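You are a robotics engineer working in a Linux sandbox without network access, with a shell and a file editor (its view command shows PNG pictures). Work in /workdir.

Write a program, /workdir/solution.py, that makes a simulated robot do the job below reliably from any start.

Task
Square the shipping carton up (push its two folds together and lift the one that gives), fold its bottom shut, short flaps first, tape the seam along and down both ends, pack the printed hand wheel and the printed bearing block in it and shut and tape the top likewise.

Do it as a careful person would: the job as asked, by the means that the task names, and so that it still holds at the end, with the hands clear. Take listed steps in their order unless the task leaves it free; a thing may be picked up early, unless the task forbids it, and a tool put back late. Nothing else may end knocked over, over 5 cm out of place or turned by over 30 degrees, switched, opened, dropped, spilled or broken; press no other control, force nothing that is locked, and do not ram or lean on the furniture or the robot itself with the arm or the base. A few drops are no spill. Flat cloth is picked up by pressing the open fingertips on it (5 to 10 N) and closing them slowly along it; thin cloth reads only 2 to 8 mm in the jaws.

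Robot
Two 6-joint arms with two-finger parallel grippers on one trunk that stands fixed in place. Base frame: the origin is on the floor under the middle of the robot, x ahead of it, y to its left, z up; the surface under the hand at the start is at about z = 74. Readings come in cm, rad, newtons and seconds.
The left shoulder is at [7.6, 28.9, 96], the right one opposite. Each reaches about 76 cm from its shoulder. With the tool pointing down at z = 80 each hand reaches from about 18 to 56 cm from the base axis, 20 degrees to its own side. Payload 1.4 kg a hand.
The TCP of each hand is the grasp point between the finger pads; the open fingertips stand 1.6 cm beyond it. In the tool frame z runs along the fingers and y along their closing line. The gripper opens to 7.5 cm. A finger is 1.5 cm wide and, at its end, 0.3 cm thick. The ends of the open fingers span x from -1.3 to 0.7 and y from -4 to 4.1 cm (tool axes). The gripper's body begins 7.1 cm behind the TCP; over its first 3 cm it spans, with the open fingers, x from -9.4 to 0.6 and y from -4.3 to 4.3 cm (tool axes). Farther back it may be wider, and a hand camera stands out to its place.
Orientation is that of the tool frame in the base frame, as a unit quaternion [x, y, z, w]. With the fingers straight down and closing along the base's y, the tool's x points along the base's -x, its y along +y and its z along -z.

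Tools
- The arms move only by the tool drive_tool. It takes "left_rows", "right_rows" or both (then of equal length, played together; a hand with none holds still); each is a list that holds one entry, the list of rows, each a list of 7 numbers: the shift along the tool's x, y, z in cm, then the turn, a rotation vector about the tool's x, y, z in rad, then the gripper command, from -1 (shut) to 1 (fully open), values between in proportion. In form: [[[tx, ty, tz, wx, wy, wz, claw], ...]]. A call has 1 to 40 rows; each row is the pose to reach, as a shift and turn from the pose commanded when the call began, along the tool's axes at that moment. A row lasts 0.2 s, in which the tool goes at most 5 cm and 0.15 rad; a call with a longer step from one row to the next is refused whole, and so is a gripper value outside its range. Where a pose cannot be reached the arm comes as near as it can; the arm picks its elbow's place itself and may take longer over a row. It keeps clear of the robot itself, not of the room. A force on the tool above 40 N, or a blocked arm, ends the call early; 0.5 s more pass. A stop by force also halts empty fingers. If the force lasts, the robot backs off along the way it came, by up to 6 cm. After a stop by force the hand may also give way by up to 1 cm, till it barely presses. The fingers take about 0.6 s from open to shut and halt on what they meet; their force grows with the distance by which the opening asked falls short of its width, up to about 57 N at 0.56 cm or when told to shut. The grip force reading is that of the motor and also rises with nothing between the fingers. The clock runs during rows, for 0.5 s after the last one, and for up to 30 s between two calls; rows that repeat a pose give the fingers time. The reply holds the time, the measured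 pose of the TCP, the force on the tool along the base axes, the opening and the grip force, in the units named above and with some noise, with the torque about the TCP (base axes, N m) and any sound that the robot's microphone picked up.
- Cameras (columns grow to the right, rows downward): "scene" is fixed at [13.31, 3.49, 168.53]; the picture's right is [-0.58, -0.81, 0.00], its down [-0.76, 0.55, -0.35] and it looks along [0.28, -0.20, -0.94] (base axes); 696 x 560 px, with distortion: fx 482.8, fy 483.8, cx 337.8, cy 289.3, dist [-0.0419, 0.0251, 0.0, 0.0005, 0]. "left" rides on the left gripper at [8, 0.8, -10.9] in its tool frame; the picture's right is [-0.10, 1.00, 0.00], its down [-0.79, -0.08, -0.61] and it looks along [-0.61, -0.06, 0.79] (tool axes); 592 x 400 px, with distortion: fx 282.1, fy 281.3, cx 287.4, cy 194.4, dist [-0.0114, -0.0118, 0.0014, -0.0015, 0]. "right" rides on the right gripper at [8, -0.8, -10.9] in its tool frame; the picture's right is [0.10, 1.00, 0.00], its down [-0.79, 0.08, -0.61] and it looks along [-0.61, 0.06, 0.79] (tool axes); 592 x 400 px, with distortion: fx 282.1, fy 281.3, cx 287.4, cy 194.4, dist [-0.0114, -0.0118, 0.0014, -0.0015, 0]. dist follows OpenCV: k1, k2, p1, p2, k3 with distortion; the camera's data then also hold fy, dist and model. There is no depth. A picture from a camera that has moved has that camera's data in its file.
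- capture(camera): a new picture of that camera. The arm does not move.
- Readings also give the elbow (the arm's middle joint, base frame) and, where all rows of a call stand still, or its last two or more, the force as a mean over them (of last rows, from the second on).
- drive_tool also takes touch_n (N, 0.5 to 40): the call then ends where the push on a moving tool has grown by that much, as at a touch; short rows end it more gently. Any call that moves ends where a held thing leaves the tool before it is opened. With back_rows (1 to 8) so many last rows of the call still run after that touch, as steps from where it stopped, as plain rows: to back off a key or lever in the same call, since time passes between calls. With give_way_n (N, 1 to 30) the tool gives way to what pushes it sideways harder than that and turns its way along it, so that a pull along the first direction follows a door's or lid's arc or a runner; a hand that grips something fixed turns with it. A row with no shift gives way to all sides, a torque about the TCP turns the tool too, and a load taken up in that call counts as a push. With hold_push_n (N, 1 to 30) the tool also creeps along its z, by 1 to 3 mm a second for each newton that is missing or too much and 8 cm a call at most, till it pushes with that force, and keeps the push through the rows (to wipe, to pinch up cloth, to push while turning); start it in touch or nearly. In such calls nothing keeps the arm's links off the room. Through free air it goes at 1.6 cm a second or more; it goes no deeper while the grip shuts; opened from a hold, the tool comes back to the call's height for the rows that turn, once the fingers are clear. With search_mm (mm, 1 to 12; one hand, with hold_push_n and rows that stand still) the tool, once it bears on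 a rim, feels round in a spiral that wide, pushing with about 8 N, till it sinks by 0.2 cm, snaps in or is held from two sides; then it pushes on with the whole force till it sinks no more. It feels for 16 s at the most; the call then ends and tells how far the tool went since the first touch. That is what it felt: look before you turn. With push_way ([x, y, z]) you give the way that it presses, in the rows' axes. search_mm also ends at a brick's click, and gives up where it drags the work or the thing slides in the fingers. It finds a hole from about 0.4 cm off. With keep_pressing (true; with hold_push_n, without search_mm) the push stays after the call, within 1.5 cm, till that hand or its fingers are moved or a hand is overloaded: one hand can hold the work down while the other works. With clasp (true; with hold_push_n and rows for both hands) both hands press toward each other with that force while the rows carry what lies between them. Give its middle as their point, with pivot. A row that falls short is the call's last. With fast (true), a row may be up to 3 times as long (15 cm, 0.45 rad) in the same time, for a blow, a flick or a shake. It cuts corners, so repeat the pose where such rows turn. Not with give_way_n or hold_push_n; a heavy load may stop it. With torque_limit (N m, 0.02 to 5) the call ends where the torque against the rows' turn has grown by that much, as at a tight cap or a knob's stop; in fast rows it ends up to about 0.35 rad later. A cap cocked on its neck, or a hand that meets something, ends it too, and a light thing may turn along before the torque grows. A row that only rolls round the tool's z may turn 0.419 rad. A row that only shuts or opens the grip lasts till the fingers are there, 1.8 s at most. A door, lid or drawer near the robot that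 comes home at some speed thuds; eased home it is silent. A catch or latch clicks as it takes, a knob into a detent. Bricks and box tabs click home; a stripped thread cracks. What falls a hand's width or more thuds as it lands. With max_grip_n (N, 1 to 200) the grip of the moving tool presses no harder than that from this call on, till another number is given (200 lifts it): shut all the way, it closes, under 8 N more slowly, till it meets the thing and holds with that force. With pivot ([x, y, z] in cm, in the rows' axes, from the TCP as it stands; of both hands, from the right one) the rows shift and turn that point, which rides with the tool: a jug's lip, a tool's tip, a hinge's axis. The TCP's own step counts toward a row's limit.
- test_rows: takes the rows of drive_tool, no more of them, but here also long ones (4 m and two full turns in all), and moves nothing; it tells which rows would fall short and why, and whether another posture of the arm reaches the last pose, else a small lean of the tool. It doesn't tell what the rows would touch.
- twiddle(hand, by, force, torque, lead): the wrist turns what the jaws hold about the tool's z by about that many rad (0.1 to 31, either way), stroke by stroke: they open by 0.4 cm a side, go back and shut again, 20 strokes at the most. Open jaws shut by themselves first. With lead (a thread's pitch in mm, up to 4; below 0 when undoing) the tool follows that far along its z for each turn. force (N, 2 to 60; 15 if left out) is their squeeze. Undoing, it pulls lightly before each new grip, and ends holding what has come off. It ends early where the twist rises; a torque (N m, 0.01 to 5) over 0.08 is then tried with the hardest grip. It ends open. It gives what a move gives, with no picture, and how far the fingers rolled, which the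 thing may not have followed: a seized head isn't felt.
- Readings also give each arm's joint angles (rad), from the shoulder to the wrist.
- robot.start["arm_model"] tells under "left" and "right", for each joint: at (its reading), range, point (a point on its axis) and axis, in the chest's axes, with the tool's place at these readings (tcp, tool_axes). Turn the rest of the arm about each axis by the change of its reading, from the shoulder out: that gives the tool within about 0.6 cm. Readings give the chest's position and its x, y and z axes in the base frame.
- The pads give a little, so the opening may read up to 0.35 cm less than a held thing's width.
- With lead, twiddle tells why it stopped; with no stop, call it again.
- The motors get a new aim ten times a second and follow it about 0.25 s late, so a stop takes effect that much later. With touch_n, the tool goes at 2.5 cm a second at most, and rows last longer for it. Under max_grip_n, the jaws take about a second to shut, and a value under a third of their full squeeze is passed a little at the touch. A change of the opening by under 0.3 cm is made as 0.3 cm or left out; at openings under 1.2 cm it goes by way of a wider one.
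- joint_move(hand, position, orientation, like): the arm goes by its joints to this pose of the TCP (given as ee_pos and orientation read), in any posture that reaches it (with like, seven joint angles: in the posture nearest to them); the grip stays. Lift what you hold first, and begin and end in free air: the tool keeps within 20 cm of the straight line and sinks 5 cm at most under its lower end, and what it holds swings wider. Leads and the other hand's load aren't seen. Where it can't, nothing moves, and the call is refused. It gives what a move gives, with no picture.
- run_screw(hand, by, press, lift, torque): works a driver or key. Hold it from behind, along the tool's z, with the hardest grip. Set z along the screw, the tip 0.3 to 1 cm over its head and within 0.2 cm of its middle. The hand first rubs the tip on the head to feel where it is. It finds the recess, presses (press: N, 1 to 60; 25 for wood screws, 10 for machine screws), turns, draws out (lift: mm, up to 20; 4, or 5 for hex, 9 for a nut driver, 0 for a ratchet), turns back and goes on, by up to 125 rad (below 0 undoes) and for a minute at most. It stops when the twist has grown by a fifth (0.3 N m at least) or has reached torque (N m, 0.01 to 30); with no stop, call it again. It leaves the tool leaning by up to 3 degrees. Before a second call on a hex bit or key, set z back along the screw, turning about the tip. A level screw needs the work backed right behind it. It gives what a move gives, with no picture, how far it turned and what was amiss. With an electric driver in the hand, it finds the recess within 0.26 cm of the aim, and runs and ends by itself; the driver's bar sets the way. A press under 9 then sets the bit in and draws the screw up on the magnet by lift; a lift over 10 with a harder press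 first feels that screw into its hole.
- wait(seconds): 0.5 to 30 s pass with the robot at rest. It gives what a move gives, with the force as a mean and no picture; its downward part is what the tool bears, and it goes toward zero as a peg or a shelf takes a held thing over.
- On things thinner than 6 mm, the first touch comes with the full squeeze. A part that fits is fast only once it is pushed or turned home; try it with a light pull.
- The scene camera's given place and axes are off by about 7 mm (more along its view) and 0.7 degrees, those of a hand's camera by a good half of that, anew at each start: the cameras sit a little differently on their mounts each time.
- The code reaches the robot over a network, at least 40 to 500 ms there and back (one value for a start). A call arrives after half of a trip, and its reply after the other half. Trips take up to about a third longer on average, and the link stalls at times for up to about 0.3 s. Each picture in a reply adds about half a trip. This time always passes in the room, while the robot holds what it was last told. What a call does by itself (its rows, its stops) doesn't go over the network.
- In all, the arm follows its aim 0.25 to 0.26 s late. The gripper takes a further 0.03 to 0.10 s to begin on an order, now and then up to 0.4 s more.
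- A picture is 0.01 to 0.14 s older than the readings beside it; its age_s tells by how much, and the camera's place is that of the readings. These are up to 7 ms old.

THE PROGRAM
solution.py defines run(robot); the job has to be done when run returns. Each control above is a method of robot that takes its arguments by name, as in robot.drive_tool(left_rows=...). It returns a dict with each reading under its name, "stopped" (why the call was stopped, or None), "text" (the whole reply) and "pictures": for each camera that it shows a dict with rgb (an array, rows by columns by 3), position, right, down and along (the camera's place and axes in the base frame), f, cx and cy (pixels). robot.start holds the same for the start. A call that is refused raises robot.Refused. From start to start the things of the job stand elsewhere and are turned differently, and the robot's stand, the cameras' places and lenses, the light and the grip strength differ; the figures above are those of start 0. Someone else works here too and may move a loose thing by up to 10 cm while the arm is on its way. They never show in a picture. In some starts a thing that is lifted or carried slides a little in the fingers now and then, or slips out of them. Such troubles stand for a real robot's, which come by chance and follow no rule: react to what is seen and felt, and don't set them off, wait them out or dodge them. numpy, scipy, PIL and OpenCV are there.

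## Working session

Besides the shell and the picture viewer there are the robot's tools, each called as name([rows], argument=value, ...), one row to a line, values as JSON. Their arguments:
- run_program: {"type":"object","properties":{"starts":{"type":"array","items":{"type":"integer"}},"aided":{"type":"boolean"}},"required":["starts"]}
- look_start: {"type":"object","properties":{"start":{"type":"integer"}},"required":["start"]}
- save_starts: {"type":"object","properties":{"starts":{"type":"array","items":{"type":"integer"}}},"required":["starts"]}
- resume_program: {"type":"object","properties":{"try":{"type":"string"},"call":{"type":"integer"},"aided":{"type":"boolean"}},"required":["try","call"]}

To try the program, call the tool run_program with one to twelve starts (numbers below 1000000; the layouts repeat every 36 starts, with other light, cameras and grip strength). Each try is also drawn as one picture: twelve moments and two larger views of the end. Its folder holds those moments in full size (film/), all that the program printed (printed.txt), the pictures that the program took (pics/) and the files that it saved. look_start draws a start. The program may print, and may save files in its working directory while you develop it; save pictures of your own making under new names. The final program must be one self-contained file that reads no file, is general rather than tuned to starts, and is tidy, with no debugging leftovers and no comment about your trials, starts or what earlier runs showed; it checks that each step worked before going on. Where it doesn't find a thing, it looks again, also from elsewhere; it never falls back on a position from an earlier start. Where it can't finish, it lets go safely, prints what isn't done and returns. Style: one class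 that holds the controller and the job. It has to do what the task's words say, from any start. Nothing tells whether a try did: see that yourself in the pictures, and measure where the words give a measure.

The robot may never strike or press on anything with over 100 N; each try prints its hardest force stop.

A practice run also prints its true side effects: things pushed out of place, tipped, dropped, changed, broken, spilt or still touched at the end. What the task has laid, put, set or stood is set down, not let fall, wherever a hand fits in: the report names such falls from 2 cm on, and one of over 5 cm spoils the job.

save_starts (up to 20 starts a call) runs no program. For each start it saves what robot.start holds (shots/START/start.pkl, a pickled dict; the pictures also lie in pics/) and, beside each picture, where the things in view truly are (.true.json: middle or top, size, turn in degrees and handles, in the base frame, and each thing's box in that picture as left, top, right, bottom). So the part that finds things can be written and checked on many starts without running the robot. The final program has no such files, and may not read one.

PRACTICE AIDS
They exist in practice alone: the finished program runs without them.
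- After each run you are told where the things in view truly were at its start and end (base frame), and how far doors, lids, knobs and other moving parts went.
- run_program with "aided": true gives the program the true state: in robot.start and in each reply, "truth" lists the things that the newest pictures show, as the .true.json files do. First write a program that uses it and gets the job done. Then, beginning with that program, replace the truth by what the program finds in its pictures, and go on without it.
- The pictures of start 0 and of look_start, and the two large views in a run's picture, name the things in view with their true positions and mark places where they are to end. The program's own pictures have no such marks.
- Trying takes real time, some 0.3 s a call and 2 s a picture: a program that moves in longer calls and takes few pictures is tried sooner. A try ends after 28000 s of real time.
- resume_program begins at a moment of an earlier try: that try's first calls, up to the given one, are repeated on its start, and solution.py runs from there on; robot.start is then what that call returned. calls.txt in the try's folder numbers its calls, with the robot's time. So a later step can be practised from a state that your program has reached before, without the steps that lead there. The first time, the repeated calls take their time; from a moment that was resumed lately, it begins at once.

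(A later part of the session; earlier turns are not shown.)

```bash
cd /workdir; ls; wc -l src/*.py dev/*.py; cat src/1_geo.py
```

```text
__pycache__
dev
pics
runs
shots
solution.py
src
start0
   241 src/1_geo.py
   169 src/2_ctrl.py
    36 src/3_see.py
   454 src/4_steps.py
   188 src/5_tape.py
   260 dev/base.py
    17 dev/build.py
   140 dev/devx.py
    26 dev/dry.py
    82 dev/dry2.py
     8 dev/e1.py
    13 dev/e10.py
    22 dev/e11.py
    25 dev/e12.py
    23 dev/e13.py
    15 dev/e14.py
    30 dev/e15.py
    22 dev/e16.py
    33 dev/e17.py
    13 dev/e18.py
    32 dev/e19.py
    23 dev/e2.py
    27 dev/e20.py
    16 dev/e21.py
     9 dev/e2b.py
    17 dev/e2c.py
    18 dev/e2d.py
    21 dev/e3.py
    14 dev/e3b.py
    21 dev/e3c.py
    13 dev/e4.py
    22 dev/e5.py
    18 dev/e6.py
    16 dev/e7.py
    16 dev/e8.py
    15 dev/e9.py
     8 dev/ed.py
    23 dev/edges.py
     5 dev/env.py
     9 dev/film.py
    18 dev/last.py
    21 dev/lay.py
    19 dev/lg.py
    17 dev/mk.py
    11 dev/mont.py
   443 dev/old_steps_lean.py
    29 dev/s1.py
    20 dev/s2.py
    21 dev/s3.py
     9 dev/s4.py
    14 dev/top.py
  2782 total
"""Squares up a flat shipping carton, shuts and tapes its bottom, packs two printed parts and shuts and tapes the top.

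Lengths are in cm, forces in N, angles in degrees (joint angles in rad). A pose is (position, axes) in the base frame.
"""
from collections import namedtuple
from itertools import product

import cv2
import numpy as np
from scipy.spatial.transform import Rotation as Rot


def V(*numbers):
    return np.array(numbers, float)


def unit(v):
    return np.asarray(v, float) / np.linalg.norm(v)


def sin(angle):
    return np.sin(np.radians(angle))


def cos(angle):
    return np.cos(np.radians(angle))


def wrap(angle, period=360):
    return (angle + period / 2) % period - period / 2


def heading(angle):
    return V(cos(angle), sin(angle), 0)


def azimuth(v):
    return np.degrees(np.arctan2(v[1], v[0]))


def spin(axis, rad):
    """Rotation matrices about a coordinate axis, one for each angle."""
    i, j = (axis + 1) % 3, (axis + 2) % 3
    R = np.zeros(np.shape(rad) + (3, 3))
    R[..., axis, axis] = 1
    R[..., i, i] = R[..., j, j] = np.cos(rad)
    R[..., j, i] = np.sin(rad)
    R[..., i, j] = -R[..., j, i]
    return R


def Rx(angle):
    return spin(0, np.radians(angle))


def Ry(angle):
    return spin(1, np.radians(angle))


def Rz(angle):
    return spin(2, np.radians(angle))


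def frame(z, x):
    """Axes with this z, and with an x as near to the given one as can be."""
    z = unit(z)
    x = unit(x - z * (z @ x))
    return np.column_stack([x, np.cross(z, x), z])


def leaning(toward, tilt):
    """Fingers that point down and lean toward a level direction, with the camera under them."""
    return frame(toward * sin(tilt) - Z * cos(tilt), -toward)


def between(a, b, share):
    turn = Rot.from_matrix(a[1].T @ b[1]).as_rotvec()
    return a[0] + share * (b[0] - a[0]), a[1] @ Rot.from_rotvec(share * turn).as_matrix()


def apart(a, b):
    """Distance and angle (rad) between two poses."""
    return np.linalg.norm(a[0] - b[0]), np.arccos(np.clip((np.trace(a[1].T @ b[1]) - 1) / 2, -1, 1))


def box_distance(points, box):
    centre, R, half = box
    d = np.abs((points - centre) @ R) - half
    return np.linalg.norm(np.maximum(d, 0), axis=-1) + np.minimum(d.max(-1), 0)


X, Y, Z = np.eye(3)
DOWN = leaning(X, 0)
TABLE = 74.0

# The arms. The left one is the mirror image of the right one.
HANDS = ("left", "right")
SIDE = {"left": 1.0, "right": -1.0}
OTHER = {"left": "right", "right": "left"}
SHOULDER = V(6, -30, 96)
LOW = V(-2.583, -1.536, 0.035, -1.536, 0.035, -2.059)
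HIGH = V(3.019, 2.059, 3.054, 1.536, 3.107, 2.059)
STIFFNESS = V(296, 320, 320, 8.8, 8.8, 8.8)  # N m per rad, from the command to the true joint
FLEX = 0.25  # give that the readings don't show, as a share of that which they show
TIP = V(0, 0, 1.6)
TRUNK = (V(2, 0, 60), np.eye(3), V(15, 45, 29.5))
# Balls (x, y, z, radius) that cover the upper arm, the forearm, the wrist, the hand and a shut finger.
BALLS = [np.array(balls, float) for balls in (
    [(0, 0, 7, 5), (0, 0, 13, 4.5), (0, 0, 19, 4.5), (0, 0, 26.4, 5.5)],
    [(4, 0, 5, 5), (10, 0, 6, 4), (15, 0, 6, 3.8), (20, 0, 6, 3.8), (24.5, 0, 6, 4.5)],
    [(3.7, 0, 3, 4.2), (7.4, 0, 0, 3.8), (7.4, 0, 6, 3.8)],
    [(-4.4, 0, -13.5, 3.4), (-4.4, 0, -10.3, 3.2), (-8.2, 0, -9, 2), (-1.5, 2.4, -7.5, 2.3), (-1.5, -2.4, -7.5, 2.3),
     (-4.5, 2.6, -7.5, 2.2), (-4.5, -2.6, -7.5, 2.2), (-7.4, 2.4, -7.2, 2.3), (-7.4, -2.4, -7.2, 2.3),
     (0.5, 0, -12.3, 1.5), (3, 0, -12.3, 1.5), (5.5, 0, -12.3, 1.5), (8.4, -0.8, -12.2, 2.2)],
    [(0, 0.2, 0.9, 0.8), (-0.4, 0.4, -0.7, 1.2), (-1.2, 0.7, -2.6, 1.7), (-1.2, 1.1, -5, 1.8), (-3.4, 1.1, -4.4, 1.8),
     (-6.6, 1.1, -5.9, 1.8)])]
RADII = np.concatenate([balls[:, 3] for balls in BALLS + BALLS[-1:]])
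CAMERA_BALL = sum(map(len, BALLS[:4])) - 1


def links(hand, q):
    """Frames of upper arm, forearm, wrist and tool for joint angles of shape (..., 6)."""
    q = np.moveaxis(np.asarray(q, float), -1, 0)
    R0 = spin(2, q[0])
    p1, R1 = SHOULDER + R0 @ V(2, 0, 0), R0 @ spin(1, q[1])
    p2, R2 = p1 + R1 @ V(0, 0, 26.4), R1 @ spin(1, q[2] - np.pi / 2)
    p3, R3 = p2 + R2 @ V(24.5, 0, 6), R2 @ spin(1, q[3])
    R4 = R3 @ spin(2, np.pi / 2 - q[4]) @ spin(0, q[5]) @ Ry(90)
    p4 = p3 + R3 @ V(7.4, 0, 0) + R4 @ V(4.4, 0, 16.63)
    mirror = V(1, -SIDE[hand], 1)
    return [(p * mirror, R * np.outer(mirror, mirror)) for p, R in ((p1, R1), (p2, R2), (p3, R3), (p4, R4))]


def forward(hand, q):
    return links(hand, q)[-1]


def inverse(hand, pose):
    """Joint angles for a pose, and the room (rad) that is left to their limits: below 0 it is out of reach."""
    mirror = V(1, -SIDE[hand], 1)
    p, R = pose[0] * mirror, pose[1] * np.outer(mirror, mirror)
    wrist = p - R @ V(4.4, 0, 16.63) - SHOULDER
    q1 = np.arctan2(wrist[1], wrist[0])
    A = spin(2, -q1) @ R
    yaw = np.arcsin(np.clip(A[1, 2], -1, 1))
    pitch = (np.arctan2(-A[2, 2], A[0, 2]) + np.pi / 2) % (2 * np.pi) - np.pi / 2
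    B = (spin(1, pitch) @ spin(2, yaw)).T @ A
    out, up = np.hypot(*wrist[:2]) - 2 - 7.4 * np.cos(pitch), wrist[2] + 7.4 * np.sin(pitch)
    upper, fore, span = 26.4, np.hypot(24.5, 6), np.hypot(out, up)
    bend = np.arccos(np.clip((span ** 2 - upper ** 2 - fore ** 2) / (2 * upper * fore), -1, 1))
    q2 = np.arctan2(out, up) - np.arctan2(fore * np.sin(bend), upper + fore * np.cos(bend))
    q3 = bend + np.arctan2(6, 24.5)
    q = V(q1, q2, q3, pitch - q2 - q3 + np.pi / 2, np.pi / 2 - yaw, np.arctan2(B[2, 1], B[1, 1]))
    return q, min((q - LOW).min(), (HIGH - q).min(), (upper + fore - span) / 10)


def pushing(hand, pose, *loads):
    """The command under which the soft arm rests at this pose and exerts the loads: (point in tool axes, force)."""
    q = inverse(hand, pose)[0]
    p, R = forward(hand, q + 1e-5 * np.vstack([np.zeros(6), np.eye(6)]))
    for point, force in loads:
        moved = p + R @ point
        q = q + (moved[1:] - moved[0]) @ force * 1e3 / STIFFNESS
    return forward(hand, q)


def touching(hand, place, R, force=(0, 0, 0), tip=TIP):
    """The command that puts the fingertips at a place, pushing with a force."""
    pose = (place - R @ tip, R)
    return pushing(hand, pose, (tip, force)) if np.any(force) and inverse(hand, pose)[1] > -0.1 else pose


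def arm_balls(hand, q, width, load=None):
    """Middles and radii of the balls that cover an arm and its load (balls in tool axes)."""
    mirror = V(1, -SIDE[hand], 1)
    finger = BALLS[4][:, :3] + V(0, width / 2, 0)
    tool = [BALLS[3][:, :3] * mirror, finger, finger * V(1, -1, 1)] + ([] if load is None else [load[:, :3]])
    local = [balls[:, :3] * mirror for balls in BALLS[:3]] + [np.vstack(tool)]
    middles = [p[..., None, :] + points @ np.swapaxes(R, -1, -2) for (p, R), points in zip(links(hand, q), local)]
    return np.concatenate(middles, -2), RADII if load is None else np.r_[RADII, load[:, 3]]


# The carton. Its axes run along the long walls, across them and from bottom to top. Shear is the angle between
# the walls; flaps are the angles of the bottom short, bottom long, top short and top long flaps (90 is shut).
Carton = namedtuple("Carton", "centre axes shear flaps")
LONG, SHORT, WALL, FLAP, BOARD = 10.68, 7.68, 4.8, 7.6, 0.35
LYING = np.column_stack([Y, Z, X])
BOTTOM_UP = np.column_stack([X, -Y, -Z])


def panels(carton):
    """Corners of the four walls and the eight flaps."""
    across = V(-cos(carton.shear), sin(carton.shear), 0)
    posts = [LONG * a * X + SHORT * b * across for a, b in ((-1, -1), (1, -1), (1, 1), (-1, 1))]
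    flaps = np.broadcast_to(np.reshape(carton.flaps, (2, -1))[:, [1, 0, -1, -2]], (2, 4))
    quads = []
    for k in range(4):
        a, b = posts[k], posts[(k + 1) % 4]
        along, half = unit(b - a), WALL - 0.4 * (k % 2)
        quads.append([a - half * Z, b - half * Z, b + half * Z, a + half * Z])
        for end, angle in zip((-Z, Z), flaps[:, k]):
            c, d = a + 0.3 * along + half * end, b - 0.3 * along + half * end
            out = FLAP * (cos(angle) * end + sin(angle) * np.cross(Z, along))
            quads.append([c, d, d + out, c + out])
    return carton.centre + np.array(quads) @ carton.axes.T


def resting(place, axes, shear, flaps):
    """A carton that rests on the table."""
    carton = Carton(V(place[0], place[1], 0), axes, shear, V(*flaps))
    return carton._replace(centre=carton.centre + Z * (TABLE + BOARD / 2 - panels(carton)[..., 2].min()))


def carton_box(carton):
    local = (panels(carton).reshape(-1, 3) - carton.centre) @ carton.axes
    low, high = local.min(0) - BOARD / 2, local.max(0) + BOARD / 2
    return carton.centre + carton.axes @ (low + high) / 2, carton.axes, (high - low) / 2


# Loose things lie at a middle and a yaw. The gun's axes run to its nose, to the left of that and up as it lies.
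Thing = namedtuple("Thing", "centre yaw")
PARTS = ("block", "wheel")
SIZE = {"block": V(7.2, 2.8, 3.4), "wheel": V(5.1, 5.1, 3.0), "gun": V(30.7, 12.5, 5.8)}
GUN_BALLS = np.array([(3.6, 0.75, 0, 6), (-13, -1.85, 0, 3), (-9, -1.85, 0, 3), (-4.5, -1.85, 0, 3),
                      (10.3, -2.5, 0, 3), (13.6, -4, 1.4, 2.2), (13.6, -4, -1.4, 2.2)])
GUN_GRIP = V(-6.5, -1.85, -0.5)
GUN_HOLD = Ry(-10) @ DOWN @ Rz(180)  # the tool's axes in the gun's while taping
GUN_WEIGHT, GUN_MIDDLE = 4.3, V(1.5, 0, 0)
ROLLER, ROLLER_RADIUS = V(14.15, -5.05, 0), 1.2


def thing_balls(name, thing):
    balls = {"gun": GUN_BALLS, "wheel": np.array([(0, 0, -0.5, 2.8)]),
             "block": np.array([(-2, 0, -0.5, 2.1), (0, 0, 0, 2), (2, 0, -0.5, 2.1)])}[name]
    return np.column_stack([thing.centre + balls[:, :3] @ Rz(thing.yaw).T, balls[:, 3]])


class Trouble(Exception):
    """A step did not go as it should."""
```

```bash
cd /workdir; cat src/2_ctrl.py src/3_see.py
```

```text
class Job:
    def __init__(self, robot):
        self.robot, self.now = robot, robot.start
        self.aim = {hand: self.reading(hand) for hand in HANDS}
        self.width = {hand: 7.5 for hand in HANDS}
        self.load = {hand: None for hand in HANDS}
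        self.random = np.random.default_rng(0)
        self.heard = ""
        self.edge, self.side = 20.0, 30.0  # the table's near and left edges
        self.foot, self.end = 55.0, 30.0  # the leaflet's foot and its left end
        self.carton, self.things = None, {}

    # ---------------------------------------------------------------- controller

    def reading(self, hand):
        return V(*self.now[hand + "_ee_pos"]), Rot.from_quat(self.now[hand + "_orientation"]).as_matrix()

    def joints(self, hand):
        """Joint angles, with the give that the motors don't read."""
        read, told = inverse(hand, self.reading(hand))[0], inverse(hand, self.aim[hand])[0]
        return read + FLEX * np.clip(read - told, -0.3, 0.3)

    def pose(self, hand):
        return forward(hand, self.joints(hand))

    def tip(self, hand):
        p, R = self.pose(hand)
        return p + R @ TIP

    def play(self, rows, **options):
        """Drives the hands through rows of (pose, opening)."""
        if any(inverse(hand, pose)[1] < -0.02 for hand in rows for pose, _ in rows[hand]):
            raise Trouble("a pose is out of reach")
        self.heard = ""
        for first in range(0, max(map(len, rows.values())), 40):
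            batch = {hand: rows[hand][first:first + 40] for hand in rows}
            call = {}
            for hand in batch:
                p0, R0 = self.aim[hand]
                call[hand + "_rows"] = [[
                    [*map(float, R0.T @ (p - p0)), *map(float, Rot.from_matrix(R0.T @ R).as_rotvec()),
                     float(np.clip(width / 3.75 - 1, -1, 1))] for (p, R), width in batch[hand]]]
            self.now = self.robot.drive_tool(**call, **options)
            self.heard += "".join(line for line in self.now["text"].split("\n") if "heard" in line)
            cut_short = self.now["stopped"] or "out of reach" in self.now["text"] and "a pose was out of reach"
            for hand in batch:
                self.aim[hand] = self.reading(hand) if cut_short else batch[hand][-1][0]
                self.width[hand] = batch[hand][-1][1]
            if cut_short:
                raise Trouble(cut_short)

    def follow(self, ways, speed=2.0, turn=0.11, hold=1, **options):
        """Moves the hands in step along straight lines. A way is a list of poses, each with an opening or without."""
        last = {hand: (*self.aim[hand], self.width[hand]) for hand in ways}
        rows = {hand: [] for hand in ways}
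        for stops in zip(*ways.values()):
            goal = {hand: (*stop, last[hand][2])[:3] for hand, stop in zip(ways, stops)}
            count = max(1, *[int(np.ceil(max(apart(last[hand], goal[hand]) / V(speed, turn)))) for hand in ways])
            for hand, share in product(ways, np.arange(1, count + 1) / count):
                width = last[hand][2] + share * (goal[hand][2] - last[hand][2])
                rows[hand].append((between(last[hand], goal[hand], share), width))
            last = goal
        self.play({hand: row + row[-1:] * hold for hand, row in rows.items()}, **options)

    def shifted(self, hand, shift):
        return self.aim[hand][0] + shift, self.aim[hand][1]

    def grip(self, width, *hands, force=200):
        self.play({hand: [(self.aim[hand], width)] * 5 for hand in hands}, max_grip_n=force)
        return min(self.now[hand + "_width"] for hand in hands)

    def wait(self, seconds):
        self.now = self.robot.wait(seconds=seconds)

    # ---------------------------------------------------------------- free moves

    def clearance(self, hand, q, width=None, without=(), other=None):
        """Room between an arm at these joint angles and everything else; other is the other arm's joint angles."""
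        middles, radii = arm_balls(hand, q, self.width[hand] if width is None else width, self.load[hand])
        slope = unit(V(1, 0, -0.5))
        room = [np.where(middles[..., 0] > self.edge - radii, middles[..., 2] - TABLE, 99),
                np.max([(V(self.foot, 0, TABLE) - middles) @ slope, middles[..., 2] - 101, middles[..., 1] - self.end], 0),
                np.where(np.arange(len(radii)) < 4, 99, box_distance(middles, TRUNK))]
        if self.carton and "carton" not in without:
            room.append(box_distance(middles, carton_box(self.carton)))
        balls = [thing_balls(name, thing) for name, thing in self.things.items() if name not in without]
        for ball in balls:
            room.append((np.linalg.norm(middles[..., None, :] - ball[:, :3], axis=-1) - ball[:, 3]).min(-1))
        if "arm" not in without:
            second = OTHER[hand]
            there, sizes = arm_balls(second, self.joints(second) if other is None else other, self.width[second],
                                     self.load[second])
            room.append((np.linalg.norm(middles[..., None, :] - there[..., None, :, :], axis=-1) - sizes).min(-1) - 1)
        body = np.linalg.norm(middles[..., None, 12:, :] - middles[..., :6, None, :], axis=-1) - radii[:6, None]
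        stretch = (middles[..., 10, 0] - 6) * np.cos(q[..., 0]) - (SIDE[hand] * middles[..., 10, 1] - 30) * np.sin(q[..., 0])
        return np.min([(np.min(room, 0) - radii).min(-1), (body - radii[12:]).min((-1, -2)) + 1.5, stretch - 8], 0)

    def route(self, hand, start, goal, other):
        """Joint angles from start to goal, closely spaced, that keep clear of everything."""
        def line(a, b):
            return np.linspace(a, b, int(np.abs(b - a).max() / 0.04) + 2)

        def free(a, b):
            q = line(a, b)
            need = np.min([room + growth * np.abs(q - end).max(-1) for room, end in zip(ends, (start, goal))], 0)
            return (self.clearance(hand, q, other=other) >= np.minimum(need, margin)).all()

        ends = self.clearance(hand, np.array([start, goal]), other=other) - 0.3
        for margin, growth in ((3.0, 10), (1.5, 4), (0.3, 0)):
            trees = [[(start, None)], [(goal, None)]]
            for attempt in range(250):
                near = (start, goal, (start + goal) / 2)[attempt // 2 % 3]
                via = near + self.random.normal(0, 1, 6) * self.random.uniform(0.1, 0.8)
                via = np.clip(via, LOW + 0.05, HIGH - 0.05) if attempt else start
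                nodes = [min(tree, key=lambda node: np.abs(node[0] - via).sum()) for tree in trees]
                joined = [free(node[0], via) for node in nodes]
                if all(joined):
                    corners = [via]
                    for node in nodes:
                        corners.reverse()
                        while node:
                            corners.insert(0, node[0])
                            node = node[1]
                    corners.reverse()
                    for _ in range(0 if attempt == 0 else 12):
                        dense = np.vstack([line(a, b) for a, b in zip(corners, corners[1:])])
                        owner = np.concatenate([[k] * len(line(*corners[k:k + 2])) for k in range(len(corners) - 1)])
                        i, j = sorted(self.random.integers(len(dense), size=2))
                        if owner[i] < owner[j] and free(dense[i], dense[j]):
                            corners = corners[:owner[i] + 1] + [dense[i], dense[j]] + corners[owner[j] + 1:]
                    return np.vstack([line(a, b) for a, b in zip(corners, corners[1:])])
                for tree, node, fits in zip(trees, nodes, joined):
                    if fits:
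                        tree.append((via, node))
        raise Trouble("there is no free way for the " + hand + " arm")

    def travel(self, goals, speed=4.0):
        """Takes the hands through free air to their goals: poses, each with an opening or without."""
        if any(inverse(hand, goal)[1] < 0 for hand, goal in goals.items()):
            raise Trouble("a pose is out of reach")
        at = {hand: np.clip(inverse(hand, self.aim[hand])[0], LOW + 0.01, HIGH - 0.01) for hand in HANDS}
        ends = {hand: inverse(hand, goal)[0] for hand, goal in goals.items()}
        order = sorted(goals, key=lambda hand: -min(3, self.clearance(hand, ends[hand], other=at[OTHER[hand]])))
        rows, steps = {}, {}
        for hand in order:
            q = self.route(hand, at[hand], ends[hand], at[OTHER[hand]])
            at[hand] = ends[hand]
            poses = list(zip(*forward(hand, q)))
            effort = np.cumsum([0] + [max(apart(a, b) / V(speed, speed / 32)) + 1e-9 for a, b in zip(poses, poses[1:])])
            marks = np.linspace(0, effort[-1], int(effort[-1]) + 2)[1:]
            steps[hand] = np.column_stack([np.interp(marks, effort, joint) for joint in q.T])
        count = max(map(len, steps.values()))
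        padded = {hand: np.vstack([q] + [q[-1:]] * (count - len(q))) for hand, q in steps.items()}
        together = len(goals) == 2 and self.clearance("left", padded["left"], other=padded["right"]).min() >= min(
            2, self.clearance("left", padded["left"][[0, -1]], other=padded["right"][[0, -1]]).min() - 0.3)
        for hand in order:
            rows[hand] = [(pose, self.width[hand]) for pose in zip(*forward(hand, (padded if together else steps)[hand]))]
            rows[hand] += [(rows[hand][-1][0], (*goals[hand], self.width[hand])[2])]
        for group in [order] if together else [[hand] for hand in order]:
            self.play({hand: rows[hand] for hand in group})

    def ease(self, hand, poses, width=None, without=("carton", "arm")):
        """How well an arm gets to these poses: at 1 it has room to spare, under 0 it can't."""
        solved = [inverse(hand, pose) for pose in poses]
        reach = min(room for _, room in solved) / 0.15
        if reach < 0:
            return reach - 1
        return min(reach, (self.clearance(hand, np.array([q for q, _ in solved]), width, without).min() + 0.8) / 0.8, 1)

    # ---------------------------------------------------------------- seeing

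    def sight(self, hand, q, targets):
        """Room between an arm and the scene camera's lines of sight to the targets."""
        middles, radii = arm_balls(hand, q, self.width[hand], self.load[hand])
        eye = V(*self.robot.start["pictures"]["scene"]["position"]) if self.eye is None else self.eye
        rays = (targets - eye) / np.linalg.norm(targets - eye, axis=1)[:, None]
        offset = middles - eye
        off_line = np.sqrt(np.maximum((offset ** 2).sum(-1)[..., None] - np.maximum(offset @ rays.T, 0) ** 2, 0))
        return (off_line.min(-1) - radii).min(-1)

    def look(self, targets=None):
        """Takes the arms out of the view of the targets and gives the scene camera's picture."""
        if targets is None:
            targets = panels(self.carton).reshape(-1, 3)
        goals = {}
        for hand in HANDS:
            now = self.joints(hand)
            if self.sight(hand, now, targets) > 1.5:
                continue
            poses = [(V(6, 30 * SIDE[hand], height) + reach * heading(SIDE[hand] * swing),
                      Rz(SIDE[hand] * swing) @ leaning(X, tilt))
                     for swing, reach, height, tilt in product(range(-15, 106, 15), (24, 32, 42), (86, 98), (0, 30))]
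            poses = [pose for pose in poses if inverse(hand, pose)[1] > 0.1]
            q = np.array([inverse(hand, pose)[0] for pose in poses])
            merit = (np.minimum(self.sight(hand, q, targets), 4) + 10 * np.minimum(self.clearance(hand, q, without=("arm",)) - 4, 0)
                     - np.abs(q - now).max(1) - 0.3 * np.abs(q - now).sum(1))
            goals[hand] = poses[np.argmax(merit)]
        if goals:
            self.travel(goals)
        return self.capture("scene")

    def capture(self, camera):
        self.now = {**self.now, **self.robot.capture(camera=camera)}
        return self.now["pictures"][camera]
```

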